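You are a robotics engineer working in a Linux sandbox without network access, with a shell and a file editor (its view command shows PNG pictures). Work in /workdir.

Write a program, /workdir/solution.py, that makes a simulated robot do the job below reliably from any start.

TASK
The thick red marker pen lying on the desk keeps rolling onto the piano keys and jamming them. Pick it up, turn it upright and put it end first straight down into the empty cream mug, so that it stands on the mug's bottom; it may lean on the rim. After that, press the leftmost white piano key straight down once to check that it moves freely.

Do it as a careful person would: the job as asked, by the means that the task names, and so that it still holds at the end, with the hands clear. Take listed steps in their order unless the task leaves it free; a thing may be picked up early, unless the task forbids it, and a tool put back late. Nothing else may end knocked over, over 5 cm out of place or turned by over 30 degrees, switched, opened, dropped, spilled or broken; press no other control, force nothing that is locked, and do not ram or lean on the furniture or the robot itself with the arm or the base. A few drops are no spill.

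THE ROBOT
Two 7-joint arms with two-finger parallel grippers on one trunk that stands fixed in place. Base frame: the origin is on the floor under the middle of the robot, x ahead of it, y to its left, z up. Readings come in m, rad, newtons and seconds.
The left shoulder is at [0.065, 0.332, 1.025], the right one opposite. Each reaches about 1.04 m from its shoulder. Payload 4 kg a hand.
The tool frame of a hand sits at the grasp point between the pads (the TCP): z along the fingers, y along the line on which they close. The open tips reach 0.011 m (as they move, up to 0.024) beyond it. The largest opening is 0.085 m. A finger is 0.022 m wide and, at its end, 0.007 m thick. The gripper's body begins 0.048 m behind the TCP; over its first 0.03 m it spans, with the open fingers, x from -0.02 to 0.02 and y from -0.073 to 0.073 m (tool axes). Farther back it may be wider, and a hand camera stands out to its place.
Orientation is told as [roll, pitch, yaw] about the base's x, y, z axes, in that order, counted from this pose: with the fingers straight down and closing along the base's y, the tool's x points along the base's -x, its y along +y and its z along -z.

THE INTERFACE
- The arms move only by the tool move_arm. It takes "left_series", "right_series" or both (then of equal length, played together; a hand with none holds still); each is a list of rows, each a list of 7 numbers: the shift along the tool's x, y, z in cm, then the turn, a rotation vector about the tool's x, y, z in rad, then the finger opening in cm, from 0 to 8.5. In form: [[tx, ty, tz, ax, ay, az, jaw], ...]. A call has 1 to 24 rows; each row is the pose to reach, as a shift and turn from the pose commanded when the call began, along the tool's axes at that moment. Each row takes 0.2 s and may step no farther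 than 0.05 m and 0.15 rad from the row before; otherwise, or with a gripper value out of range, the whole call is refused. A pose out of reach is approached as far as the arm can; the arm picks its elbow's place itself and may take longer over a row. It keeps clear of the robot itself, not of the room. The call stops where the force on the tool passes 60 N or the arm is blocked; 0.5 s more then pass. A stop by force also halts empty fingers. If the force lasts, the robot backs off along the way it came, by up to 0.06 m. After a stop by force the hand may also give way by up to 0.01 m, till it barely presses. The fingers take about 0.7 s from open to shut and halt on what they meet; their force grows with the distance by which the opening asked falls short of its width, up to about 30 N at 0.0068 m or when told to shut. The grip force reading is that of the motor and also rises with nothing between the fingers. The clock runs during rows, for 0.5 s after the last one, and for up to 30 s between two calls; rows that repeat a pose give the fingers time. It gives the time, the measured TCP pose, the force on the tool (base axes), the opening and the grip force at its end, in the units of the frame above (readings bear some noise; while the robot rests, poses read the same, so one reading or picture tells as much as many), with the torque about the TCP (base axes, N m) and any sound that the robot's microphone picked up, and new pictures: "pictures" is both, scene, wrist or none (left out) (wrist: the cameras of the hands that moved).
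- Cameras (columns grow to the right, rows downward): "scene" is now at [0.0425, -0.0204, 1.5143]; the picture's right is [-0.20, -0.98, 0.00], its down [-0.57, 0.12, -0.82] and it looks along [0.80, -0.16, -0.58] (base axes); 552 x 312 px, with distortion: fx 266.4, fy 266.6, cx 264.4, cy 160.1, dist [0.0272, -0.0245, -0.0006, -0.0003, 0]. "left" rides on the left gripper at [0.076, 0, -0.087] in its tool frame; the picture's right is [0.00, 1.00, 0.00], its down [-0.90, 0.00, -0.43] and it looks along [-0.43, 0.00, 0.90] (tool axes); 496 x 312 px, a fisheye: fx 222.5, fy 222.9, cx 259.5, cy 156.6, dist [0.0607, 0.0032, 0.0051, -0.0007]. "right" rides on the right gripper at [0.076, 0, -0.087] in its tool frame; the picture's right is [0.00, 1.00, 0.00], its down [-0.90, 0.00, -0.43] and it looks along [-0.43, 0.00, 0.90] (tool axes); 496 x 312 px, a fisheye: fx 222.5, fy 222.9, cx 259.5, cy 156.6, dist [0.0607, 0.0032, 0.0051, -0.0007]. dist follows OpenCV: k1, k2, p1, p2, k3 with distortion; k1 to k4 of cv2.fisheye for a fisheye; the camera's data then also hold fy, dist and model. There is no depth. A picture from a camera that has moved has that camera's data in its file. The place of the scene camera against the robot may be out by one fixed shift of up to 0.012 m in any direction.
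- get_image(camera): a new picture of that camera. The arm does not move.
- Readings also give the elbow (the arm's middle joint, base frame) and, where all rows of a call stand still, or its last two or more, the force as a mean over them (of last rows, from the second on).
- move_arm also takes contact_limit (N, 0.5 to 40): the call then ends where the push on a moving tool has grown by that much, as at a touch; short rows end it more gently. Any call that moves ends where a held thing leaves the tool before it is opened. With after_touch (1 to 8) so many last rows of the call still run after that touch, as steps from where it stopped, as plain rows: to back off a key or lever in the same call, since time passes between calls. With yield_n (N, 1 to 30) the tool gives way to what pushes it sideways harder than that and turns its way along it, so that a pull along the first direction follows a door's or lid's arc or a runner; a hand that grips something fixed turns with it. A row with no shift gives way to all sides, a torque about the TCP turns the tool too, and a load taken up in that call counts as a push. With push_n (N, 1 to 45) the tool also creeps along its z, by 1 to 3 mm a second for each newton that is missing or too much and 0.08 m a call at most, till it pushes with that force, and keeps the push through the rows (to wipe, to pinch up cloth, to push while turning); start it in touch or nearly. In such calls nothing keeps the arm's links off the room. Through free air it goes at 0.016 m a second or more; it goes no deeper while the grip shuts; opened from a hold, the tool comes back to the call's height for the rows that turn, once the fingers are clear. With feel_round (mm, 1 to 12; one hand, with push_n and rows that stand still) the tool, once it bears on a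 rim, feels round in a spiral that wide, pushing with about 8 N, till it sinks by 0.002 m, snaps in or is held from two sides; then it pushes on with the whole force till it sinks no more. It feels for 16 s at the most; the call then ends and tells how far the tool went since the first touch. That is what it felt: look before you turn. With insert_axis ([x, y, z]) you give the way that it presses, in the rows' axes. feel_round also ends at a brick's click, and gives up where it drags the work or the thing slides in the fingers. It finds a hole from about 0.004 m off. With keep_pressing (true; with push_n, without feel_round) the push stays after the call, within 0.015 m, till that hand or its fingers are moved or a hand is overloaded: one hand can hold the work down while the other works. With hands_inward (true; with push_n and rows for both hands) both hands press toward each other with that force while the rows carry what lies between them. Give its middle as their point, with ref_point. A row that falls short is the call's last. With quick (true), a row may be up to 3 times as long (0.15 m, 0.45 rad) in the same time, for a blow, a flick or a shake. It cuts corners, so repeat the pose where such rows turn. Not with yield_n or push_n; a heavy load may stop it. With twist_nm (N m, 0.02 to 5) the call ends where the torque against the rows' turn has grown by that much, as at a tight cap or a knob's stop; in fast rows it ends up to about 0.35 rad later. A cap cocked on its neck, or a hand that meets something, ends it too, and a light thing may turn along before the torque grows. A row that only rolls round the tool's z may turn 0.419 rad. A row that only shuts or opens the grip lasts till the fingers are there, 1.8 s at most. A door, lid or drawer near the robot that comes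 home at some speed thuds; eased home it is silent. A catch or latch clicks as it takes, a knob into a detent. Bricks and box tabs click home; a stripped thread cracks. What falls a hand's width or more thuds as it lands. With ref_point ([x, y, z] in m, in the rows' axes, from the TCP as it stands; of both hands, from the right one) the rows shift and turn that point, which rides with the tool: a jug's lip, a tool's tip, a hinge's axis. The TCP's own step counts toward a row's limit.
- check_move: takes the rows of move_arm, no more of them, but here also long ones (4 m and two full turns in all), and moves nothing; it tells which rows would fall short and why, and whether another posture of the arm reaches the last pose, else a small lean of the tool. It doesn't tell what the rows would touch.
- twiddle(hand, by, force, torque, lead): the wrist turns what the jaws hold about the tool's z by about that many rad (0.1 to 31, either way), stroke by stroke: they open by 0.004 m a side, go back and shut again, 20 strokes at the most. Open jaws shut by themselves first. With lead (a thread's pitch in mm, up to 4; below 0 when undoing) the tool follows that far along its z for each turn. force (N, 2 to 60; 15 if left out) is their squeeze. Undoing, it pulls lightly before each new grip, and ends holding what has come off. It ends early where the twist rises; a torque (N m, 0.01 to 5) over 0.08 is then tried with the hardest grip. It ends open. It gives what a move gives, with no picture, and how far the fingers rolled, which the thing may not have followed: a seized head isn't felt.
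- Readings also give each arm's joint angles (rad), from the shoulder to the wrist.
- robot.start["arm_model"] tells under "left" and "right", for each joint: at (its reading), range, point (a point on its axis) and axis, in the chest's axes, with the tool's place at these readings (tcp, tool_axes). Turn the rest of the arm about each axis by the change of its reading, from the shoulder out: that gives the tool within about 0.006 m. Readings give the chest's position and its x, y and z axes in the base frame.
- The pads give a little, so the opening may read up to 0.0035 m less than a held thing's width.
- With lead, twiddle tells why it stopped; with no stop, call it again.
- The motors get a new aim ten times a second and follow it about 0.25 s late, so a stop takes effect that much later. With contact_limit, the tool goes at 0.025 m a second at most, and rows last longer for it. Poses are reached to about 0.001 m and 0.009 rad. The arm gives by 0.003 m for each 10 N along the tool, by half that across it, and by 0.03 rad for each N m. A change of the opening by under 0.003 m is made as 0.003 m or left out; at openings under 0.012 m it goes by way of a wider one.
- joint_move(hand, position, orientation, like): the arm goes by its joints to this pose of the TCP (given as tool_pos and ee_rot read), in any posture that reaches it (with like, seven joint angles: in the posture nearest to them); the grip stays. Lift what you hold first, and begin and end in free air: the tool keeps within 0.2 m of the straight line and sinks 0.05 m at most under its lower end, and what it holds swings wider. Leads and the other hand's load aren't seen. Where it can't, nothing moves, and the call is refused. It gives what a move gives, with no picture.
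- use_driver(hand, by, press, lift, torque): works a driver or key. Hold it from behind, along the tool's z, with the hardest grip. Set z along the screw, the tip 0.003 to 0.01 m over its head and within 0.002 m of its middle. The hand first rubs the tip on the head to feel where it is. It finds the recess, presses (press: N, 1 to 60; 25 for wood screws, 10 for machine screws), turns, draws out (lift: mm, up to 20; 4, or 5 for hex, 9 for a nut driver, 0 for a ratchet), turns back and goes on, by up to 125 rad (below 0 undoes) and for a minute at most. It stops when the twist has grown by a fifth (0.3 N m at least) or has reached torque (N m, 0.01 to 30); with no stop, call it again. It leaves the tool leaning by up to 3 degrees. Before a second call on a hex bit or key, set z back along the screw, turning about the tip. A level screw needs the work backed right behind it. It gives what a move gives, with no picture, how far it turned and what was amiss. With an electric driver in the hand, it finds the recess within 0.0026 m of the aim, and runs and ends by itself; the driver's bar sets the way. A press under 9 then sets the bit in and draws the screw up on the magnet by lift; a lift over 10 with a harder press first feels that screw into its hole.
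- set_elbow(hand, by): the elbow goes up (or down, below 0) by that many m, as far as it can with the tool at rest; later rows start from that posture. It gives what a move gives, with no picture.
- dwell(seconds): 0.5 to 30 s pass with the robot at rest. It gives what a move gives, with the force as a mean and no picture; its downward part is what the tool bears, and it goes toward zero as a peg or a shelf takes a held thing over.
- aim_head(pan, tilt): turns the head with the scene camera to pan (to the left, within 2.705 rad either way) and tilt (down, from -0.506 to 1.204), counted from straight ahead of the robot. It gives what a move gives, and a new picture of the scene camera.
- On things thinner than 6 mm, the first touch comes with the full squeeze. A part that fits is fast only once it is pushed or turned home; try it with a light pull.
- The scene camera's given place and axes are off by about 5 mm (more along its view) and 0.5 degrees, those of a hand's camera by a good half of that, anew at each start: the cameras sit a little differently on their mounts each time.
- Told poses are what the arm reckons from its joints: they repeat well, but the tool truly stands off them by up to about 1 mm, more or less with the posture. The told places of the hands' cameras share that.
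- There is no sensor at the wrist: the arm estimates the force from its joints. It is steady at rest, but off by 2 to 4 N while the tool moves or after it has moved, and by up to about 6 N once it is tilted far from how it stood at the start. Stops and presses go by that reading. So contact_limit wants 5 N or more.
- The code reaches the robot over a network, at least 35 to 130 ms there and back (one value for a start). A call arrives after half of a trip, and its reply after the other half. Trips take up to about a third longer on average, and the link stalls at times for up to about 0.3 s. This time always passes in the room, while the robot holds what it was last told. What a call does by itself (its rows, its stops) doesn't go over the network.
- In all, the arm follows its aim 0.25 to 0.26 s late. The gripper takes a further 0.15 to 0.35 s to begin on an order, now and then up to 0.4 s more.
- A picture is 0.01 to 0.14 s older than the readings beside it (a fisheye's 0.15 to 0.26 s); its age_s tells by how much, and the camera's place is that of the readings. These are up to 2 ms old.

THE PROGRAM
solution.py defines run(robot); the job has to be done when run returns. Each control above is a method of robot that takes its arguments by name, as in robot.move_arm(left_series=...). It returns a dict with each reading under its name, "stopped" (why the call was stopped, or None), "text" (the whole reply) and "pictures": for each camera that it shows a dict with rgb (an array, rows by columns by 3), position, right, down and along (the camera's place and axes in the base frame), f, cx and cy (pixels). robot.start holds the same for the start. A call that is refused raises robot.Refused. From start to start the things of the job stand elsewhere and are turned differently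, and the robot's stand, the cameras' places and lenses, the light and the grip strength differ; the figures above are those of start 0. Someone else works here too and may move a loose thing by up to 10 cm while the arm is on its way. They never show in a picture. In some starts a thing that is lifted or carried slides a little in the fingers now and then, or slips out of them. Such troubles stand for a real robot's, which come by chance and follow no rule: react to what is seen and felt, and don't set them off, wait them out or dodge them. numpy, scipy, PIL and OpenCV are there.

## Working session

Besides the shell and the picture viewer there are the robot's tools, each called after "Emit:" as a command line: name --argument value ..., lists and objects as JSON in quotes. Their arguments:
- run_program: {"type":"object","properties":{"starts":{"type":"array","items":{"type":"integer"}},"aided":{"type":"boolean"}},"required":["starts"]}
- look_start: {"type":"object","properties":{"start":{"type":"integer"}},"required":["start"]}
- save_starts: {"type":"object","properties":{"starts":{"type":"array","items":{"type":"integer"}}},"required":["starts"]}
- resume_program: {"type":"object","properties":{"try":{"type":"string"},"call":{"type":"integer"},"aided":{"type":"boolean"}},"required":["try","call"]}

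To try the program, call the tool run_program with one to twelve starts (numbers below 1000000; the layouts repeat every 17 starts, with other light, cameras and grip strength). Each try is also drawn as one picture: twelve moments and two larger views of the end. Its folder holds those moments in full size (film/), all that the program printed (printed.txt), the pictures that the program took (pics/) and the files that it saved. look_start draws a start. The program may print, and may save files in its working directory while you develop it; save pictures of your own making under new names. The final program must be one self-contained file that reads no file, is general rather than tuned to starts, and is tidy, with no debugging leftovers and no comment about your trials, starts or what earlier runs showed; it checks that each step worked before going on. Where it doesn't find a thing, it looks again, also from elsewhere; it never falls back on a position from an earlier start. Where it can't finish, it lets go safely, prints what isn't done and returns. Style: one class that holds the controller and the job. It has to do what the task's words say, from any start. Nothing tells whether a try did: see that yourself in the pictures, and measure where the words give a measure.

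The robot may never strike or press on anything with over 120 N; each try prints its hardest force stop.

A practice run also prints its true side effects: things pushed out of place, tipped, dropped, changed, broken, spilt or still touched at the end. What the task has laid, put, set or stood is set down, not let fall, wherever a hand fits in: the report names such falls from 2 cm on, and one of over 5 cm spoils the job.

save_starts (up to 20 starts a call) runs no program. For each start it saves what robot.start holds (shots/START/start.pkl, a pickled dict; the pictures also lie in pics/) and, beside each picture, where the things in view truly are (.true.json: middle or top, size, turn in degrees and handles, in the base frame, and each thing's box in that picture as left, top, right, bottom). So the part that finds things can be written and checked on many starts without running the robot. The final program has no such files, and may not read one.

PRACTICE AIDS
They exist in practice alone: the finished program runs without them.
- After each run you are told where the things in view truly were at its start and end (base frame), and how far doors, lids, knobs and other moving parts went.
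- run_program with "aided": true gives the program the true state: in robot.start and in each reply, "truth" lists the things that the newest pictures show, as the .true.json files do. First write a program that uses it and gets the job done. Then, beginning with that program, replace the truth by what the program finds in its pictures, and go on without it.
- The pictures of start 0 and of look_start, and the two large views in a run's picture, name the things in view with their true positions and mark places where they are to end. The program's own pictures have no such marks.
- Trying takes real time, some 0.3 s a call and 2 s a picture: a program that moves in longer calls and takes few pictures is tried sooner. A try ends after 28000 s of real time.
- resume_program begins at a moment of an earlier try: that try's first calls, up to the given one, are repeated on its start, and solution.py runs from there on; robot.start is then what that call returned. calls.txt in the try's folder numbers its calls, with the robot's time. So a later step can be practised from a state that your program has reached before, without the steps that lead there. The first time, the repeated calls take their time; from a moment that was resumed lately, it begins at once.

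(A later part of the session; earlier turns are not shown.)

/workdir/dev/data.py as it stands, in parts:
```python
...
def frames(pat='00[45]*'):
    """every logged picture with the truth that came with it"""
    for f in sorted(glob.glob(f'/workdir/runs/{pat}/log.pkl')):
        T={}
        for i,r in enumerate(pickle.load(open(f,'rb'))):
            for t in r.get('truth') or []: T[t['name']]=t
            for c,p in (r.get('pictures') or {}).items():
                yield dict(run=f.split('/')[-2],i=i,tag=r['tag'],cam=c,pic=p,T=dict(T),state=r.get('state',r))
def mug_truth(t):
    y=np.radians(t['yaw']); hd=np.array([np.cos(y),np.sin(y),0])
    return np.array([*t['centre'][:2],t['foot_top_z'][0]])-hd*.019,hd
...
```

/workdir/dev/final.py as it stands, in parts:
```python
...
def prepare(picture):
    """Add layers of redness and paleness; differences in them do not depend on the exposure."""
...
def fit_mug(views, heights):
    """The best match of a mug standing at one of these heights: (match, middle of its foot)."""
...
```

```bash
cd /workdir; cat -n dev/final.py | sed -n 420,800p
```

```text
   420	        self.readings.update(reply)
   421	        return reply
   422	
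   423	    def pose(self, hand):
   424	        axes = Rotation.from_euler("xyz", self.readings[hand + "_ee_rot"]).as_matrix() @ FINGERS_DOWN
   425	        return np.array(self.readings[hand + "_tool_pos"]), axes
   426	
   427	    def joints(self, hand):
   428	        return np.array(self.readings[hand + "_joint angles"])
   429	
   430	    def chain(self, hand, joints):
   431	        """The TCP, the tool's axes and the joints' points and axes at these joint angles."""
   432	        arm = self.robot.start["arm_model"][hand]
   433	        place, frame = np.array(self.robot.start["chest position"]), np.eye(3)
   434	        points, axes = [], []
   435	        turns = turn(unit(arm["axis"]) * (joints - arm["at"])[:, None])
   436	        for point, axis, turned in zip(np.array(arm["point"]), unit(arm["axis"]), turns):
   437	            points.append(place + frame @ point)
   438	            axes.append(frame @ axis)
   439	            place, frame = points[-1] - frame @ turned @ point, frame @ turned
   440	        return place + frame @ arm["tcp"], frame @ np.array(arm["tool_axes"]).T, np.array(points), np.array(axes)
   441	
   442	    def solve(self, hand, position, axes, seed=None):
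   443	        """Joint angles for a pose, with the elbow up and away from the limits, or None."""
   444	        arm = self.robot.start["arm_model"][hand]
   445	        low, high = np.array(arm["range"]).T + JOINT_MARGINS * [[1], [-1]]
   446	        ease = np.array([0, 0, 0.02, 0, 0.004, 0, 0.002])
   447	
   448	        def errors(joints):
   449	            tcp, tool = self.chain(hand, joints)[:2]
   450	            return np.concatenate([10 * (tcp - position), 3 * rotvec(tool @ axes.T), ease * joints])
   451	
   452	        def slopes(joints):
   453	            tcp, _, points, hinges = self.chain(hand, joints)
   454	            return np.vstack([10 * np.cross(hinges, tcp - points).T, 3 * hinges.T, np.diag(ease)])
   455	
   456	        out = position - self.shoulders[hand]
   457	        bearing = np.arctan2(out[1], out[0]) * arm["axis"][0][2]
   458	        seeds = [[bearing, 0.5, 0, 1.3, 0, 0.8, roll] for roll in (0, -2.3, 2.3)] if seed is None else [seed]
   459	        fits = [least_squares(errors, np.clip(start, low + 1e-3, high - 1e-3), slopes, (low, high), max_nfev=40)
   460	                for start in seeds]
   461	        fits = [fit for fit in fits if norm(fit.fun[:6]) < 0.015 and abs(fit.x[2]) < 1.2]
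   462	        return min(fits, key=lambda fit: fit.cost).x if fits else None
   463	
   464	    def outward(self, position):
   465	        """The level direction from the left shoulder to a place."""
   466	        return unit((position - self.shoulders["left"]) * FLAT)
   467	
   468	    def in_reach(self, position, axes, hand="left"):
   469	        """A pose, drawn level toward the shoulder if the arm is too short for it."""
   470	        wrist = position - axes[:, 2] * WRIST_TO_TCP - self.shoulders[hand]
   471	        excess = norm(wrist * FLAT) - np.sqrt(max(SHOULDER_TO_WRIST ** 2 - wrist[2] ** 2, 0))
   472	        return position - unit(wrist * FLAT) * max(excess, 0), axes
   473	
   474	    def move(self, hand, *poses, step=0.025, touch=None):
   475	        """Go straight through poses. With `touch` (N), stop at a contact and tell if there was one."""
   476	        path = [self.pose(hand)]
   477	        for position, axes in poses:
   478	            start, frame = path[-1]
   479	            spin = rotvec(axes @ frame.T)
   480	            count = int(max(norm(position - start) / step, norm(spin) / 0.12)) + 1
   481	            path += [(start + (position - start) * share, turn(spin * share) @ frame)
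   482	                     for share in np.arange(1, count + 1) / count]
   483	        options = {"contact_limit": touch} if touch else {}
   484	        for first in range(1, len(path), 24):
   485	            start, frame = self.pose(hand)
   486	            rows = [np.concatenate([100 * (position - start) @ frame, rotvec(frame.T @ axes),
   487	                                    [100 * self.jaws[hand]]]).tolist() for position, axes in path[first:first + 24]]
   488	            stopped = self.call("move_arm", **{hand + "_series": rows}, **options)["stopped"]
   489	            self.check_grip()
   490	            if stopped and touch:
   491	                return True
   492	            if stopped:
   493	                raise RuntimeError(stopped)
   494	        if norm(self.pose(hand)[0] - path[-1][0]) > 0.012:
   495	            raise RuntimeError(f"the {hand} hand fell short of its pose")
   496	        return False
   497	
   498	    def swing(self, hand, position, axes, seed=None):
   499	        """Go to a pose by the joints, through free air."""
   500	        if norm(self.pose(hand)[0] - position) < 0.005 and norm(rotvec(self.pose(hand)[1] @ axes.T)) < 0.03:
   501	            return
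   502	        joints = self.solve(hand, position, axes, seed)
   503	        if joints is None:
   504	            raise RuntimeError(f"a pose is out of the {hand} hand's reach")
   505	        orientation = Rotation.from_matrix(axes @ FINGERS_DOWN).as_euler("xyz")
   506	        stopped = self.call("joint_move", hand=hand, position=position.tolist(),
   507	                            orientation=orientation.tolist(), like=joints.tolist())["stopped"]
   508	        if stopped:
   509	            raise RuntimeError(stopped)
   510	
   511	    def set_jaw(self, hand, opening):
   512	        self.jaws[hand] = opening
   513	        self.call("move_arm", **{hand + "_series": [[0, 0, 0, 0, 0, 0, 100 * opening]] * 2})
   514	
   515	    def holds_pen(self):
   516	        return self.jaws["left"] == 0 and self.readings["left_grip_width"] > PEN_RADIUS
   517	
   518	    def check_grip(self):
   519	        if self.jaws["left"] == 0 and not self.holds_pen():
   520	            self.jaws["left"] = JAW_AROUND_PEN
   521	            raise RuntimeError("the pen has left the fingers")
   522	
   523	    # Seeing
   524	
   525	    def look(self, *cameras):
   526	        return [prepare(self.call("get_image", camera=camera)["pictures"][camera]) for camera in cameras]
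   527	
   528	    def right_to_lookout(self, lookout=0):
   529	        _, place, bearing, _ = LOOKOUTS[lookout]
   530	        self.swing("right", np.array(place), pitched_axes(heading(bearing), 0.15))
   531	
   532	    def survey(self, lookout):
   533	        """Look at the desk from three sides, with both hands out of the way."""
   534	        place, _, _, pan = LOOKOUTS[lookout]
   535	        self.swing("left", np.array(place), pitched_axes(self.outward(place), 0.45))
   536	        self.right_to_lookout(lookout)
   537	        self.call("aim_head", pan=pan, tilt=0.7)
   538	        return self.look("left", "scene", "right")
   539	
   540	    def find_desk(self, views):
   541	        """Until the fingers have felt the desk, its height is that at which the views agree on the mug."""
   542	        if not self.desk_felt:
   543	            match, foot = fit_mug(views, DESK_HEIGHTS)
   544	            if match < MUG_MATCH:
   545	                return False
   546	            self.desk = foot[2]
   547	        return True
   548	
   549	    def find_mug(self, views):
   550	        """Update the mug's place and its handle's, and tell whether it was seen."""
   551	        fits = agreed([(*fit_mug([view], [self.desk]), view) for view in views], 1.25 * MUG_MATCH)
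   552	        if fits:
   553	            weights = [(match / norm(foot - view["eye"])) ** 2 for match, foot, view in fits]
   554	            self.mug = np.average([foot for _, foot, _ in fits], 0, weights)
   555	            self.handle = fit_handle([(view, foot) for _, foot, view in fits])
   556	        return bool(fits)
   557	
   558	    def find_pen(self, views):
   559	        """The lying pen's middle and the way to its cap, or None."""
   560	        fits = agreed([fit_lying_pen(view, self.desk) for view in views], 1.25 * PEN_MATCH)
   561	        return max(fits, key=lambda fit: fit[0])[1:] if fits else None
   562	
   563	    def confirm_pen(self, middle, axis, desk):
   564	        """The pen as the left hand's camera shows it from close by, if it is still there."""
   565	        match, seen, way = fit_lying_pen(*self.look("left"), desk)
   566	        if match < PEN_MATCH or norm((seen - middle) * FLAT) > 0.03 or way @ axis < 0.97:
   567	            raise RuntimeError("the pen does not lie where it was seen")
   568	        return seen, way
   569	
   570	    def watch_pen_and_mug(self):
   571	        """Measure, from the side, where the mug is and how the pen sits in the fingers."""
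   572	        for bearing in (1.0, 0.75, 1.25):
   573	            level = heading(bearing)
   574	            self.swing("right", *self.in_reach(self.mug + UP * 0.37 - level * 0.24, pitched_axes(level, 0.4), "right"))
   575	            side, scene = self.look("right", "scene")
   576	            self.check_grip()
   577	            match, tip, way = fit_held_pen(side, *self.pose("left"), self.pen_end)
   578	            if self.find_mug([side, scene]) and match > HELD_MATCH:
   579	                self.pen_tip, self.pen_way = tip, way
   580	                return
   581	        raise RuntimeError("the held pen and the mug are not seen together")
   582	
   583	    def pen_stands_in_mug(self):
   584	        """Look down into the mug from two sides."""
   585	        views, outward = [], self.outward(self.mug)
   586	        for aside in (-0.045, 0.045):
   587	            place = self.mug + UP * 0.23 - outward * 0.045 + np.cross(UP, outward) * aside
   588	            self.swing("left", *self.in_reach(place, pitched_axes(self.outward(place), 0.55)))
   589	            views += self.look("left")
   590	        return standing_match(views, self.mug) > STANDING_MATCH
   591	
   592	    # Planning
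   593	
   594	    def from_mug(self, position, axes, spheres):
   595	        """Each sphere's level distance from the mug with its handle, and its height over the desk."""
   596	        centres = position + spheres[:, :3] @ axes.T
   597	        posts = self.mug + self.handle * np.array([[0], [0.045], [0.062]])
   598	        aside = (norm((centres[:, None] - posts) * FLAT) - [MUG_RADIUS, 0.015, 0.015]).min(1)
   599	        return aside - spheres[:, 3], centres[:, 2] - spheres[:, 3] - self.desk
   600	
   601	    def approach_room(self, position, axes):
   602	        """The least gap between the open hand and the mug on the way to a grasp."""
   603	        gaps = [self.from_mug(*self.in_reach(position - axes[:, 2] * back, axes), hand_spheres(JAW_AROUND_PEN))
   604	                for back in (0, 0.03, 0.06, 0.09)]
   605	        return min(np.maximum(aside, height - MUG_HEIGHT).min() for aside, height in gaps)
   606	
   607	    def plan_grasp(self, middle, axis):
   608	        """Choose the free end (1: the cap), the hand's tilt and roll, and the arm's posture.
   609	
   610	        The tilt becomes the hand's pitch at the mug, where it keeps the fingers off the rim.
   611	        The wrist should not lean out to the left, where the cameras see little.
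   612	        """
   613	        leftward = np.cross(UP, self.outward(middle))
   614	        options = []
   615	        for tilt in np.radians([5, 10, 15, 20, 25, 30, 38]):
   616	            if self.solve("left", self.mug + UP * 0.24, pitched_axes(self.outward(self.mug), tilt)) is None:
   617	                continue
   618	            for end, roll in itertools.product((1, -1), np.radians([0, -8, 8, -16, 16, -26, 26])):
   619	                position, axes = grasp_pose(middle, end * axis, tilt, roll)
   620	                room = self.approach_room(position, axes)
   621	                stretch = norm(position + UP * CARRY_GAP - axes[:, 2] * WRIST_TO_TCP - self.shoulders["left"])
   622	                cost = (2 * abs(tilt - 0.33) + 6 * abs(roll) + 150 * max(0.03 - room, 0)
   623	                        + 3 * max(-axes[:, 2] @ leftward, 0) + 20 * max(stretch - 0.66, 0))
   624	                if room > 0.003 and stretch < SHOULDER_TO_WRIST:
   625	                    options.append((cost, end, tilt, roll))
   626	        for _, end, tilt, roll in sorted(options):
   627	            joints = self.solve("left", *grasp_pose(middle, end * axis, tilt, roll))
   628	            if joints is not None:
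   629	                return end, tilt, roll, joints
   630	        raise RuntimeError("no grasp of the pen is in reach and clear of the mug")
   631	
   632	    def over_mug(self):
   633	        """The pose in which the held pen hangs upright just over the middle of the mug."""
   634	        for lean in (0, 0.05, 0.1):
   635	            axes = pitched_axes(self.outward(self.mug), np.arcsin(self.pen_way[2]) - lean)
   636	            position = self.mug + UP * (MUG_HEIGHT + CARRY_GAP) - axes @ self.pen_tip
   637	            if self.solve("left", position, axes) is not None:
   638	                return position, axes
   639	        raise RuntimeError("the pen sits so in the fingers that it cannot be held upright over the mug")
   640	
   641	    def carry(self, position, axes, seed=None):
   642	        """Bring the pen to a pose or just over it, low over the desk and over the mug where that is near.
   643	
   644	        The hand turns as its joints would take it, so that none of them meets a limit. Room is
   645	        left at the mug for a pen that sags in the fingers.
   646	        """
   647	        start, now = self.pose("left")[0], self.joints("left")
   648	        joints = self.solve("left", position, axes, seed)
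   649	        if joints is None:
   650	            raise RuntimeError("the pen cannot be brought there")
   651	        pen = self.pen_tip - self.pen_way * np.linspace(PEN_RADIUS, 2 * PEN_END - PEN_RADIUS, 8)[:, None]
   652	        spheres = np.vstack([hand_spheres(2 * PEN_RADIUS), np.insert(pen, 3, PEN_RADIUS, 1)])
   653	        sagged = np.vstack([np.insert(pen @ turn([0, sag, 0]).T, 3, PEN_RADIUS, 1) for sag in (0.25, 0.5, 0.75)])
   654	        gap = max(CARRY_GAP, min(self.from_mug(*pose, spheres)[1].min()
   655	                                 for pose in (self.pose("left"), (position, axes))))
   656	        count = int(max(norm(position - start) / 0.008, np.abs(joints - now).sum() / 0.1)) + 2
   657	        shares = np.linspace(0, 1, count)
   658	        places = start + (position - start) * shares[:, None]
   659	        frames = [self.chain("left", now + (joints - now) * share)[1] for share in shares[:-1]] + [axes]
   660	        for place, frame in zip(places, frames):
   661	            aside, height = self.from_mug(place, frame, np.vstack([spheres, sagged]))
   662	            place[2] += np.max(MUG_HEIGHT + CARRY_GAP - height, where=aside < CARRY_GAP,
   663	                               initial=gap - height[:len(spheres)].min())
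   664	        rows_apart = np.abs(np.subtract.outer(range(count), range(count)))
   665	        places[:, 2] = (places[:, 2] - 0.015 * rows_apart).max(1)
   666	        self.move("left", *map(self.in_reach, places, frames), step=0.02)
   667	
   668	    # The job
   669	
   670	    def pick(self, middle, axis):
   671	        """Close in on the pen, feel for the desk on both sides of it, and grip it."""
   672	        end, tilt, roll, joints = self.plan_grasp(middle, axis)
   673	
   674	        def before_grasp(back):
   675	            position, axes = grasp_pose(middle, end * axis, tilt, roll)
   676	            if self.approach_room(position, axes) < 0:
   677	                raise RuntimeError("the mug is in the way of the grasp")
   678	            return self.in_reach(position - axes[:, 2] * back, axes)
   679	
   680	        position, axes = before_grasp(0.08)
   681	        self.swing("left", *self.in_reach(position + UP * 0.08, axes), joints)
   682	        self.jaws["left"] = JAW_AROUND_PEN
   683	        for back in (0.08, 0.04):
   684	            self.move("left", before_grasp(back))
   685	            middle, axis = self.confirm_pen(middle, axis, self.desk)
   686	        self.move("left", before_grasp(0.03))
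   687	        if not self.move("left", before_grasp(-0.025), step=0.0013, touch=7):
   688	            raise RuntimeError("the fingers did not find the desk")
   689	        position, axes = self.pose("left")
   690	        felt = position[2] - fingertip_drop(axes, JAW_AROUND_PEN) + 0.0005
   691	        self.move("left", (position - axes[:, 2] * 0.035, axes))
   692	        if abs(felt - self.desk) > 0.02:
   693	            raise RuntimeError("the fingers met something above the desk")
   694	        middle, axis = self.confirm_pen(middle, axis, felt)
   695	        self.desk, self.desk_felt = felt, True
   696	        self.move("left", before_grasp(0.025))
   697	        if self.move("left", before_grasp(0), step=0.004, touch=9):
   698	            raise RuntimeError("the fingers met something on the way to the pen")
   699	        self.set_jaw("left", 0)
   700	        if not 1.4 * PEN_RADIUS < self.readings["left_grip_width"] < 2.8 * PEN_RADIUS:
   701	            self.set_jaw("left", JAW_AROUND_PEN)
   702	            raise RuntimeError("the fingers did not close on the pen")
   703	        position, axes = self.pose("left")
   704	        self.grasp = position, axes, self.joints("left")
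   705	        self.pen_end, self.pen_way = end, np.array([-np.cos(tilt), 0, np.sin(tilt)])
   706	        self.pen_tip = (middle + end * axis * PEN_END - position) @ axes * [1, 0, 1]
   707	
   708	    def insert(self):
   709	        """Turn the pen upright, lower it into the mug until it bears on the bottom, and let go."""
   710	        self.find_mug(self.look("scene", "right"))
   711	        for _ in range(6):
   712	            self.carry(*self.over_mug())
   713	            self.watch_pen_and_mug()
   714	            position, axes = self.pose("left")
   715	            if norm(self.tip_from_bottom() * FLAT) < 0.008 and axes[2] @ self.pen_way < -np.cos(0.14):
   716	                if self.lower():
   717	                    return self.let_go()
   718	                self.move("left", (position, axes), step=0.01)
   719	        raise RuntimeError("the pen does not go down into the mug")
   720	
   721	    def tip_from_bottom(self):
   722	        position, axes = self.pose("left")
   723	        return position + axes @ self.pen_tip - self.mug - UP * MUG_FLOOR
   724	
   725	    def lower(self):
   726	        """Lower the pen straight down, and tell whether its end has met the mug's bottom."""
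   727	        position, axes = self.pose("left")
   728	        bottom = position - UP * self.tip_from_bottom()[2]
   729	        if self.move("left", (bottom + UP * 0.025, axes), step=0.004, touch=8):
   730	            return False
   731	        self.find_mug(self.look("right", "scene"))
   732	        if norm(self.tip_from_bottom() * FLAT) > MUG_RADIUS - 2 * PEN_RADIUS:
   733	            return False
   734	        return self.move("left", (bottom - UP * 0.02, axes), step=0.0015, touch=7)
   735	
   736	    def let_go(self):
   737	        """Take the push off the pen, open the fingers and draw them away from it."""
   738	        position, axes = self.pose("left")
   739	        self.move("left", (position + UP * 0.001, axes))
   740	        self.set_jaw("left", JAW_AROUND_PEN + 0.008)
   741	        self.move("left", self.in_reach(position + UP * 0.055 - axes[:, 2] * 0.03, axes), step=0.01)
   742	
   743	    def clear_away(self):
   744	        """Lay a pen that is still held back where it was taken, and raise the hand over everything."""
   745	        self.right_to_lookout()
   746	        if self.holds_pen():
   747	            position, axes, joints = self.grasp
   748	            self.carry(position, axes, joints)
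   749	            self.move("left", (position - UP * 0.005, axes), step=0.0015, touch=7)
   750	            self.let_go()
   751	        position, axes = self.pose("left")
   752	        if position[2] < self.desk + 0.2:
   753	            rise = np.linspace(position, position * FLAT + UP * (self.desk + 0.21), 5)[1:]
   754	            self.move("left", *(self.in_reach(place, axes) for place in rise))
   755	        self.set_jaw("left", JAW_OPEN)
   756	
   757	    def stand_pen_in_mug(self):
   758	        lookout = 0
   759	        for _ in range(TRIES):
   760	            try:
   761	                if self.desk is not None:
   762	                    self.clear_away()
   763	                views = self.survey(lookout)
   764	                lookout = (lookout + 1) % len(LOOKOUTS)
   765	                if not (self.find_desk(views) and self.find_mug(views)):
   766	                    raise RuntimeError("the mug is not seen")
   767	                pen = self.find_pen(views)
   768	                if pen:
   769	                    lookout = 0
   770	                    self.pick(*pen)
   771	                    self.insert()
   772	                    self.clear_away()
   773	                if self.pen_stands_in_mug():
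   774	                    return True
   775	                print("The pen is not seen in the mug.")
   776	            except RuntimeError as setback:
   777	                print(f"Starting on the pen again: {setback}.")
   778	        return False
   779	
   780	    def aim_at_key(self, corner, yaw):
   781	        """Bring the shut fingertips down to just over the leftmost key, by ever closer looks."""
   782	        def over_key(height, right=KEY_PITCH / 2):
   783	            axes = turn(UP * yaw) @ FINGERS_DOWN
   784	            return corner + axes @ [-0.019, -right, -height - tip_reach(0)], axes
   785	
   786	        self.set_jaw("right", 0)
   787	        self.swing("right", *over_key(0.2))
   788	        view, = self.look("right")
   789	        match, corner, yaw = fit_band([view], [corner[2]])
   790	        for height, right, height_range in ((0.2, KEY_PITCH / 2, 0.021), (0.1, 0.04, 0.009), (0.025, KEY_PITCH / 2, 0)):
   791	            if match >= KEYS_MATCH:
   792	                self.move("right", over_key(height, right), step=0.015)
   793	                view, = self.look("right")
   794	                match, corner, yaw = fit_keys(view, corner, yaw, height_range)
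   795	        if match < KEYS_MATCH:
   796	            raise RuntimeError("the keys are not seen from close by")
   797	        aim = over_key(0.025, KEY_PITCH / 2 + seam_offset(view, *self.pose("right")))
   798	        self.move("right", aim)
   799	        return aim
   800	
```

```bash
cd /workdir; cat -n dev/final.py | sed -n 800,900p; cat dev/wrap.py; cat dev/brief.sh; cat dev/data.py; cat dev/mont.py; ls runs; cat solution.py
```

```text
   800	
   801	    def press_key(self):
   802	        """Press the leftmost white key straight down, once, and tell whether it sounded."""
   803	        for lookout in range(len(LOOKOUTS)):
   804	            try:
   805	                match, corner, yaw = fit_band(self.survey(lookout)[:2], self.desk + np.arange(-0.12, 0.05, 0.02))
   806	                if match < KEYS_MATCH:
   807	                    raise RuntimeError("the keys are not seen")
   808	                position, axes = self.aim_at_key(corner, yaw)
   809	                break
   810	            except RuntimeError as setback:
   811	                print(f"Looking for the key again: {setback}.")
   812	                self.raise_right_hand()
   813	        else:
   814	            return False
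   815	        self.readings["heard"] = ""
   816	        for force in (6, 9):
   817	            if "click" not in str(self.readings["heard"]):
   818	                self.move("right", (position - UP * 0.05, axes), step=0.0018, touch=force)
   819	        return "click" in str(self.readings["heard"])
   820	
   821	    def raise_right_hand(self):
   822	        position, axes = self.pose("right")
   823	        if position[2] < self.desk + 0.2:
   824	            self.move("right", (position + UP * 0.03, axes), step=0.008)
   825	            self.move("right", (position * FLAT + UP * (self.desk + 0.21), axes))
   826	
   827	    def do(self):
   828	        left_to_do = ["the pen does not stand in the mug", "the leftmost key has not gone down"]
   829	        try:
   830	            if self.stand_pen_in_mug():
   831	                left_to_do.pop(0)
   832	                if self.press_key():
   833	                    left_to_do.pop(0)
   834	        except RuntimeError as setback:
   835	            print(f"Stopping: {setback}.")
   836	        try:
   837	            if self.desk is not None:
   838	                self.raise_right_hand()
   839	                self.clear_away()
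   840	        except RuntimeError as setback:
   841	            left_to_do.append(f"the hands are not clear, as {setback}")
   842	        print("Not done: " + "; ".join(left_to_do) if left_to_do else "Done: the pen is in the mug and the key moves.")
   843	
   844	
   845	def run(robot):
   846	    PenInMug(robot).do()
import sys,pickle,contextlib,inspect,traceback,numpy as np
import final
class Proxy:
    def __init__(s,robot,f):
        s.r=robot; s.start=robot.start; s.Refused=robot.Refused; s.log=[dict(robot.start,tag='start')]; s.f=f; s.state=dict(robot.start); s.T={}
    def __getattr__(s,name):
        def call(**kw):
            fr=[x.function for x in inspect.stack(0)[1:8] if x.filename.endswith('final.py') and x.function not in('call','move','swing','look','<listcomp>','set_jaw')]
            tag=fr[0] if fr else ''
            r=getattr(s.r,name)(**kw); s.state.update({k:v for k,v in r.items() if k not in('pictures','text','truth')})
            s.log.append(dict(r,tag=tag,name=name,state=dict(s.state)))
            for t in r.get('truth') or []: s.T[t['name']]=t
            h=kw.get('hand') or ('right' if 'right_series' in kw else 'left'); i=len(s.log)-1
            if name=='get_image':
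                p=s.T.get('marker pen'); print(i,tag,'pic',kw['camera'],(p['centre'],p['yaw'],p['tilt'],s.T['mug']['centre']) if p and 'mug' in s.T else '',file=s.f)
            else:
                ex=[l[:110] for l in r['text'].split('\n') if not l.startswith(('left_','right_','time','chest','head','stopped')) and 'joints allow' not in l]
                print(i,tag,name,h,len(kw.get(h+'_series',[])),f"t={r['time']} p={r[h+'_tool_pos']} F={r[h+'_wrist_force']} w={r[h+'_grip_width']} q={np.round(r[h+'_joint angles'],2).tolist()}",(r['stopped'] or '')[:80],ex or '',file=s.f)
            return r
        return call
def spy(owner,name,f,show):
    g=getattr(owner,name)
    def h(*a,**k):
        r=g(*a,**k); print('      ',name,show(a,r),file=f); return r
    setattr(owner,name,h)
def rnd(r): return [np.round(x,4).tolist() if isinstance(x,(np.ndarray,float,np.floating)) else x for x in (r if isinstance(r,tuple) else [r])]
class Tee:
    def __init__(s,*fs): s.fs=fs
    def write(s,t):
        for f in s.fs: f.write(t)
    def flush(s): pass
def run(robot):
    with open('out.txt','w') as f, contextlib.redirect_stdout(Tee(f,sys.stdout)):
        p=Proxy(robot,f)
        for n in('fit_mug','fit_lying_pen','fit_band','fit_keys','seam_offset','standing_match'):
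            if hasattr(final,n): spy(final,n,f,lambda a,r:rnd(r))
        def held(a,r):
            t=p.T.get('marker pen'); m=r[1]-r[2]*final.PEN_END
            return 'match %.2f pitch %.1f end %d'%(r[0],np.degrees(np.arcsin(r[2][2])),a[3]),rnd(r[1]),'middle err mm (tool)',np.round(1e3*(m-a[2].T@(t['centre']-a[1])),1).tolist() if t else ''
        spy(final,'fit_held_pen',f,held)
        spy(final.PenInMug,'plan_grasp',f,lambda a,r:rnd(r))
        spy(final.PenInMug,'pick',f,lambda a,r:rnd((a[0].desk,a[0].pen_tip,a[0].pen_way)))
        spy(final.PenInMug,'find_mug',f,lambda a,r:rnd((r,a[0].mug,a[0].handle)))
        try: final.run(p)
        except Exception: traceback.print_exc(file=f); raise
        finally: pickle.dump(p.log,open('log.pkl','wb'))
#!/bin/bash
for r in "$@"; do echo "== $r"; grep -E "plan_grasp|fit_held|^Start|^Not|^The|stopped|standing_m|carry|lower m|heard|reach|  pick " /workdir/runs/$r/out.txt | grep -v "press_key\|pick move" | sed -E 's/ F=\[[^]]*\]//; s/the force on the tool changed.*/TOUCH/; s/move_arm left //' | cut -c1-200; done
from lib import *
import glob
def frames(pat='00[45]*'):
    """every logged picture with the truth that came with it"""
    for f in sorted(glob.glob(f'/workdir/runs/{pat}/log.pkl')):
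        T={}
        for i,r in enumerate(pickle.load(open(f,'rb'))):
            for t in r.get('truth') or []: T[t['name']]=t
            for c,p in (r.get('pictures') or {}).items():
                yield dict(run=f.split('/')[-2],i=i,tag=r['tag'],cam=c,pic=p,T=dict(T),state=r.get('state',r))
def mug_truth(t):
    y=np.radians(t['yaw']); hd=np.array([np.cos(y),np.sin(y),0])
    return np.array([*t['centre'][:2],t['foot_top_z'][0]])-hd*.019,hd
def pen_truth(t):
    y=np.radians(t['yaw']); return np.array([*t['centre'][:2],.939]),np.array([np.cos(y),np.sin(y),0])
from lib import *
import sys,glob
def logs(run): return pickle.load(open(glob.glob(f'/workdir/runs/{run}/log.pkl')[0],'rb'))
def mont(ims,n,name='z.png'):
    ims=list(ims)
    while len(ims)%n: ims.append(ims[0]*0)
    save(name,np.vstack([np.hstack(ims[i:i+n]) for i in range(0,len(ims),n)]))
if __name__=='__main__':
    L=logs(sys.argv[1]); tags=sys.argv[2].split(','); ims=[]
    for i,r in enumerate(L):
        for c,p in (r.get('pictures') or {}).items():
            if r['tag'] in tags or r['tag']+':'+c in tags or str(i) in tags:
                im=gam(p['rgb'],.7); w=im.shape[1]; im=np.ascontiguousarray(im[:,(w-496)//2:(w+496)//2])
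                ims.append(cv2.putText(im,f"{i} {r['tag']} {c}",(5,20),0,.6,(0,255,0),2))
    mont(ims,int(sys.argv[3]) if len(sys.argv)>3 else 3)
002_start1
003_start14
004_start0
005_start1
005_start13
005_start15
005_start2
005_start3
005_start4
005_start5
005_start6
006_start7
006_start8
007_start10
007_start7
007_start9
008_start1
008_start11
008_start12
008_start14
008_start16
import sys
sys.path.insert(0,'/workdir/dev')
import wrap
def run(robot): wrap.run(robot)
```

```bash
cd /workdir; ls runs/008_start16; cut -c1-200 runs/008_start16/out.txt | head -40
```

```text
calls.txt
film
film.png
log.pkl
out.txt
pics
printed.txt
solution.py
1 survey joint_move left 0 t=8.3 p=[0.4804, 0.3298, 1.1901] F=[0.6, -0.2, -3.4] w=0.0851 q=[0.01, -0.39, 0.02, 2.24, -0.09, 0.17, 0.11]  
2 right_to_lookout joint_move right 0 t=13.2 p=[0.4597, -0.2702, 1.2598] F=[-0.9, 0.9, -1.2] w=0.0851 q=[-0.53, 0.06, 0.19, 1.98, -1.38, 1.64, 2.05]  
3 survey aim_head left 0 t=14.2 p=[0.4803, 0.3299, 1.19] F=[-0.9, 0.1, -2.6] w=0.0851 q=[0.01, -0.39, 0.02, 2.24, -0.09, 0.17, 0.11]  
4 survey pic left ([0.645, 0.162, 0.939], 172.0, 0, [0.863, 0.182, 0.977])
5 survey pic scene ([0.645, 0.162, 0.939], 172.0, 0, [0.863, 0.182, 0.977])
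6 survey pic right ([0.645, 0.162, 0.939], 172.0, 0, [0.863, 0.182, 0.977])
       fit_mug [0.4123, [0.8621, 0.1733, 0.9238]]
Starting on the pen again: the mug is not seen.
7 survey joint_move left 0 t=22.1 p=[0.5504, 0.1995, 1.2501] F=[1.3, 0.7, -3.4] w=0.0851 q=[0.24, -0.19, -0.01, 1.93, -0.07, 0.29, 0.08]  
8 right_to_lookout joint_move right 0 t=24.2 p=[0.5195, -0.1801, 1.2799] F=[-0.8, -0.5, -1.1] w=0.0851 q=[-0.32, -0.01, 0.0, 1.97, -1.56, 1.2, 1.93]  
9 survey aim_head left 0 t=25.4 p=[0.55, 0.1998, 1.2503] F=[1.4, 0.1, -3.4] w=0.0851 q=[0.24, -0.2, -0.0, 1.93, -0.08, 0.29, 0.08]  
10 survey pic left ([0.645, 0.162, 0.939], 172.0, 0, [0.863, 0.182, 0.977])
11 survey pic scene ([0.645, 0.162, 0.939], 172.0, 0, [0.863, 0.182, 0.977])
12 survey pic right ([0.645, 0.162, 0.939], 172.0, 0, [0.863, 0.182, 0.977])
       fit_mug [0.3974, [0.8591, 0.1711, 0.9263]]
Starting on the pen again: the mug is not seen.
13 survey joint_move left 0 t=34.2 p=[0.5207, 0.2998, 1.2992] F=[-0.4, -0.4, -1.3] w=0.0851 q=[0.05, -0.32, 0.0, 1.86, -0.05, 0.48, 0.05]  
14 right_to_lookout joint_move right 0 t=36.5 p=[0.4598, -0.2199, 1.3198] F=[-0.4, -0.2, -1.1] w=0.0851 q=[-0.23, -0.43, 0.03, 2.13, -1.48, 0.75, 1.6]  
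15 survey aim_head left 0 t=37.9 p=[0.5205, 0.2998, 1.2994] F=[-0.2, 0.8, -1.4] w=0.0851 q=[0.05, -0.32, 0.01, 1.86, -0.05, 0.48, 0.05]  
16 survey pic left ([0.645, 0.162, 0.939], 172.0, 0, [0.863, 0.182, 0.977])
17 survey pic scene ([0.645, 0.162, 0.939], 172.0, 0, [0.863, 0.182, 0.977])
18 survey pic right ([0.645, 0.162, 0.939], 172.0, 0, [0.863, 0.182, 0.977])
       fit_mug [0.4191, [0.8594, 0.173, 0.9253]]
Starting on the pen again: the mug is not seen.
19 survey joint_move left 0 t=48.2 p=[0.4809, 0.3292, 1.1899] F=[0.3, 0.1, -1.6] w=0.0851 q=[0.04, -0.39, 0.04, 2.25, -0.05, 0.16, 0.06]  
20 right_to_lookout joint_move right 0 t=51.6 p=[0.4602, -0.2705, 1.2603] F=[-0.3, 0.2, -1.8] w=0.0851 q=[-0.6, 0.05, 0.11, 1.97, -1.38, 1.63, 2.04]  
21 survey aim_head left 0 t=52.8 p=[0.4806, 0.3296, 1.1907] F=[-0.2, 1.1, -1.7] w=0.0851 q=[0.04, -0.39, 0.04, 2.25, -0.05, 0.17, 0.06]  
22 survey pic left ([0.645, 0.162, 0.939], 172.0, 0, [0.863, 0.182, 0.977])
23 survey pic scene ([0.645, 0.162, 0.939], 172.0, 0, [0.863, 0.182, 0.977])
24 survey pic right ([0.645, 0.162, 0.939], 172.0, 0, [0.863, 0.182, 0.977])
       fit_mug [0.4143, [0.8611, 0.1733, 0.9247]]
Starting on the pen again: the mug is not seen.
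25 survey joint_move left 0 t=62.7 p=[0.5501, 0.2007, 1.2501] F=[0.6, 0.6, -1.5] w=0.0851 q=[0.23, -0.2, -0.0, 1.93, -0.1, 0.28, 0.1]  
26 right_to_lookout joint_move right 0 t=64.8 p=[0.5203, -0.1803, 1.2802] F=[1.0, -2.0, -2.1] w=0.0851 q=[-0.39, -0.01, -0.06, 1.97, -1.55, 1.2, 1.92]  
27 survey aim_head left 0 t=66.1 p=[0.5501, 0.2007, 1.2501] F=[0.6, 1.0, -2.6] w=0.0851 q=[0.23, -0.2, -0.01, 1.93, -0.09, 0.28, 0.1]  
28 survey pic left ([0.645, 0.162, 0.939], 172.0, 0, [0.863, 0.182, 0.977])
29 survey pic scene ([0.645, 0.162, 0.939], 172.0, 0, [0.863, 0.182, 0.977])
30 survey pic right ([0.645, 0.162, 0.939], 172.0, 0, [0.863, 0.182, 0.977])
       fit_mug [0.4036, [0.8519, 0.1589, 0.9506]]
Starting on the pen again: the mug is not seen.
```

```bash
cd /workdir/dev; python mont.py 008_start16 4,5,6,10,11,12 3; cat lib.py
```

```text
import json,pickle,numpy as np,cv2
class Cam:
    def __init__(s,p):
        s.rgb=p.get('rgb'); s.o=np.array(p['position'],float)
        s.R=np.array([p['right'],p['down'],p['along']],float)
        s.K=np.array([[p['f'],0,p['cx']],[0,p.get('fy',p['f']),p['cy']],[0,0,1.]])
        s.d=np.array(p['dist'],float); s.fish=p['model']=='fisheye'
    def px(s,P):
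        P=np.asarray(P,float); q=(P-s.o)@s.R.T
        x,y,z=q[...,0],q[...,1],q[...,2]
        if s.fish:
            r=np.hypot(x,y)+1e-12; t=np.arctan2(r,z); k=s.d
            td=t*(1+k[0]*t**2+k[1]*t**4+k[2]*t**6+k[3]*t**8)
            u,v=x/r*td,y/r*td
        else:
            z=np.maximum(z,1e-3); x,y=x/z,y/z; r2=np.minimum(x*x+y*y,2); k=s.d
            g=1+k[0]*r2+k[1]*r2**2+k[4]*r2**3
            u=x*g+2*k[2]*x*y+k[3]*(r2+2*x*x); v=y*g+k[2]*(r2+2*y*y)+2*k[3]*x*y
        return np.stack([u*s.K[0,0]+s.K[0,2],v*s.K[1,1]+s.K[1,2]],-1)
    def ray(s,uv):
        a=np.asarray(uv,float).reshape(-1,1,2)
        n=(cv2.fisheye.undistortPoints(a,s.K,s.d) if s.fish else cv2.undistortPoints(a,s.K,s.d)).reshape(-1,2)
        d=np.c_[n,np.ones(len(n))]@s.R; d/=np.linalg.norm(d,axis=1)[:,None]
        return d.reshape(np.shape(uv)[:-1]+(3,))
    def on(s,uv,z):
        d=s.ray(uv); return s.o+d*((z-s.o[2])/d[...,2])[...,None]
    def ortho(s,z,x0,x1,y0,y1,r):
        X,Y=np.meshgrid(np.arange(x1,x0,-r),np.arange(y1,y0,-r),indexing='ij')
        uv=s.px(np.stack([X,Y,X*0+z],-1)).astype(np.float32)
        return cv2.remap(s.rgb,uv[...,0],uv[...,1],cv2.INTER_CUBIC)
def tri(cs,uvs):
    A=np.zeros((3,3));b=np.zeros(3)
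    for c,uv in zip(cs,uvs):
        d=c.ray(uv);M=np.eye(3)-np.outer(d,d);A+=M;b+=M@c.o
    return np.linalg.solve(A,b)
def start(s): return pickle.load(open(f'/workdir/shots/{s}/start.pkl','rb'))
def truth(s):
    th={}
    for c in ['scene','left','right']:
        for t in json.load(open(f'/workdir/shots/{s}/pics/000_{c}.true.json'))['things']: th[t['name']]=t
    return th
def load(path):
    p=json.load(open(path[:-4]+'.json')); p['rgb']=cv2.imread(path)[...,::-1].copy(); return p
def gam(im,g=.6): return (255*(im/255.)**g).astype(np.uint8)
def save(n,im,f=1): cv2.imwrite('/workdir/pics/'+n,cv2.resize(im,None,fx=f,fy=f,interpolation=cv2.INTER_CUBIC)[...,::-1])
```

View /workdir/pics/z.png

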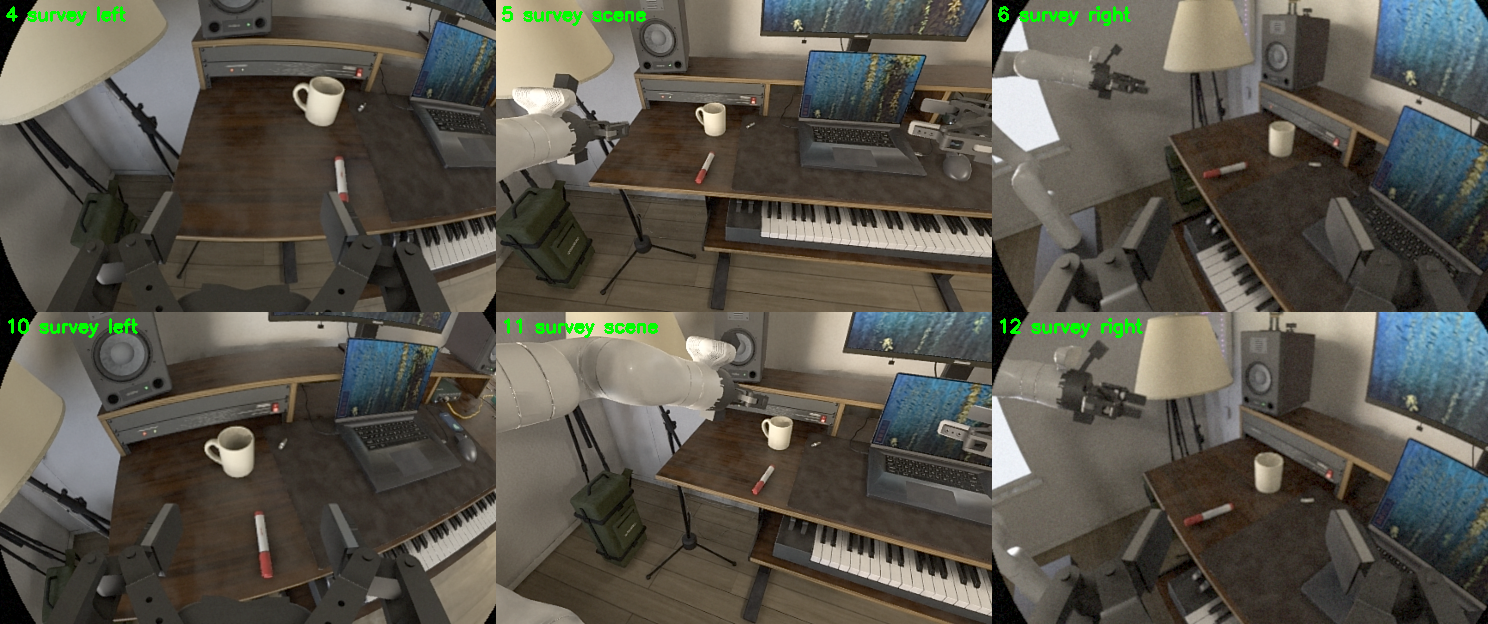

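```bash
cd /workdir/dev; cat > t_desk.py <<'E'
from data import *
import final as F,sys
groups={}
for fr in frames(sys.argv[1]):
    if fr['tag']=='survey': groups.setdefault(fr['run'],[]).append(fr)
for run,frs in groups.items():
    for k in range(0,min(len(frs),int(sys.argv[2])*3),3):
        g=frs[k:k+3]
        if len(g)<3: continue
        vs=[F.prepare(x['pic']) for x in g]; foot,hd=mug_truth(g[-1]['T']['mug'])
        m,f=F.fit_mug(vs,F.DESK_HEIGHTS)
        s=[F.fit_mug([v],[.93]) for v in vs]
        print(run,g[0]['i'],'joint %.2f'%m,np.round(1e3*(f-foot)).tolist(),' single',[('%.2f'%a,np.round(1e3*(b-foot))[:2].tolist()) for a,b in s])
E
python t_desk.py '00[678]*' 2
```

```text
006_start7 3 joint 0.66 [5.0, 2.0, 7.0]  single [('0.70', [22.0, 5.0]), ('0.77', [4.0, 2.0]), ('0.70', [22.0, 5.0])]
006_start7 6 joint 0.63 [-5.0, 4.0, 8.0]  single [('0.64', [-4.0, 8.0]), ('0.70', [22.0, 5.0]), ('0.76', [4.0, 2.0])]
006_start8 3 joint 0.82 [10.0, -5.0, 1.0]  single [('0.89', [11.0, -6.0]), ('0.83', [2.0, 0.0]), ('0.89', [12.0, -6.0])]
006_start8 6 joint 0.69 [-2.0, -2.0, 5.0]  single [('0.73', [-6.0, -1.0]), ('0.89', [12.0, -6.0]), ('0.84', [2.0, 0.0])]
007_start10 3 joint 0.68 [2.0, -4.0, -3.0]  single [('0.74', [-7.0, -6.0]), ('0.72', [1.0, -3.0]), ('0.74', [-7.0, -7.0])]
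007_start10 6 joint 0.66 [-5.0, -2.0, 4.0]  single [('0.71', [-4.0, 5.0]), ('0.71', [-6.0, -6.0]), ('0.73', [1.0, -2.0])]
007_start7 3 joint 0.66 [6.0, 1.0, 6.0]  single [('0.69', [21.0, 5.0]), ('0.78', [5.0, 2.0]), ('0.69', [21.0, 5.0])]
007_start7 6 joint 0.63 [-5.0, 4.0, 8.0]  single [('0.64', [-4.0, 8.0]), ('0.69', [21.0, 5.0]), ('0.78', [5.0, 2.0])]
007_start9 3 joint 0.68 [10.0, -4.0, -4.0]  single [('0.71', [5.0, -6.0]), ('0.72', [2.0, 1.0]), ('0.71', [5.0, -6.0])]
007_start9 6 joint 0.51 [-3.0, 2.0, 5.0]  single [('0.56', [-2.0, 6.0]), ('0.64', [6.0, -8.0]), ('0.68', [2.0, 2.0])]
008_start1 3 joint 0.72 [15.0, -2.0, -8.0]  single [('0.79', [3.0, -5.0]), ('0.82', [-1.0, 7.0]), ('0.78', [3.0, -5.0])]
008_start1 6 joint 0.66 [4.0, 0.0, -2.0]  single [('0.67', [3.0, 0.0]), ('0.79', [3.0, -5.0]), ('0.81', [-1.0, 6.0])]
008_start11 3 joint 0.80 [-11.0, 10.0, 4.0]  single [('0.79', [-4.0, 11.0]), ('0.83', [-5.0, 8.0]), ('0.79', [-4.0, 11.0])]
008_start11 6 joint 0.70 [1.0, 8.0, -1.0]  single [('0.75', [8.0, 8.0]), ('0.79', [-4.0, 11.0]), ('0.82', [-5.0, 7.0])]
008_start12 3 joint 0.64 [17.0, -1.0, -3.0]  single [('0.70', [13.0, -1.0]), ('0.72', [-2.0, 7.0]), ('0.70', [13.0, -2.0])]
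008_start12 6 joint 0.60 [4.0, 2.0, 2.0]  single [('0.60', [8.0, 6.0]), ('0.70', [13.0, -2.0]), ('0.74', [-1.0, 7.0])]
008_start14 3 joint 0.75 [14.0, -6.0, -9.0]  single [('0.86', [1.0, -7.0]), ('0.71', [-2.0, 7.0]), ('0.86', [1.0, -7.0])]
008_start14 6 joint 0.58 [-12.0, -7.0, 9.0]  single [('0.67', [-0.0, 3.0]), ('0.82', [2.0, -7.0]), ('0.68', [-2.0, 7.0])]
008_start16 3 joint 0.60 [29.0, -1.0, 1.0]  single [('0.76', [29.0, -2.0]), ('0.79', [-6.0, 13.0]), ('0.76', [29.0, -2.0])]
008_start16 6 joint 0.38 [-4.0, -6.0, 17.0]  single [('0.79', [-1.0, 0.0]), ('0.77', [30.0, -1.0]), ('0.76', [-2.0, 9.0])]
```

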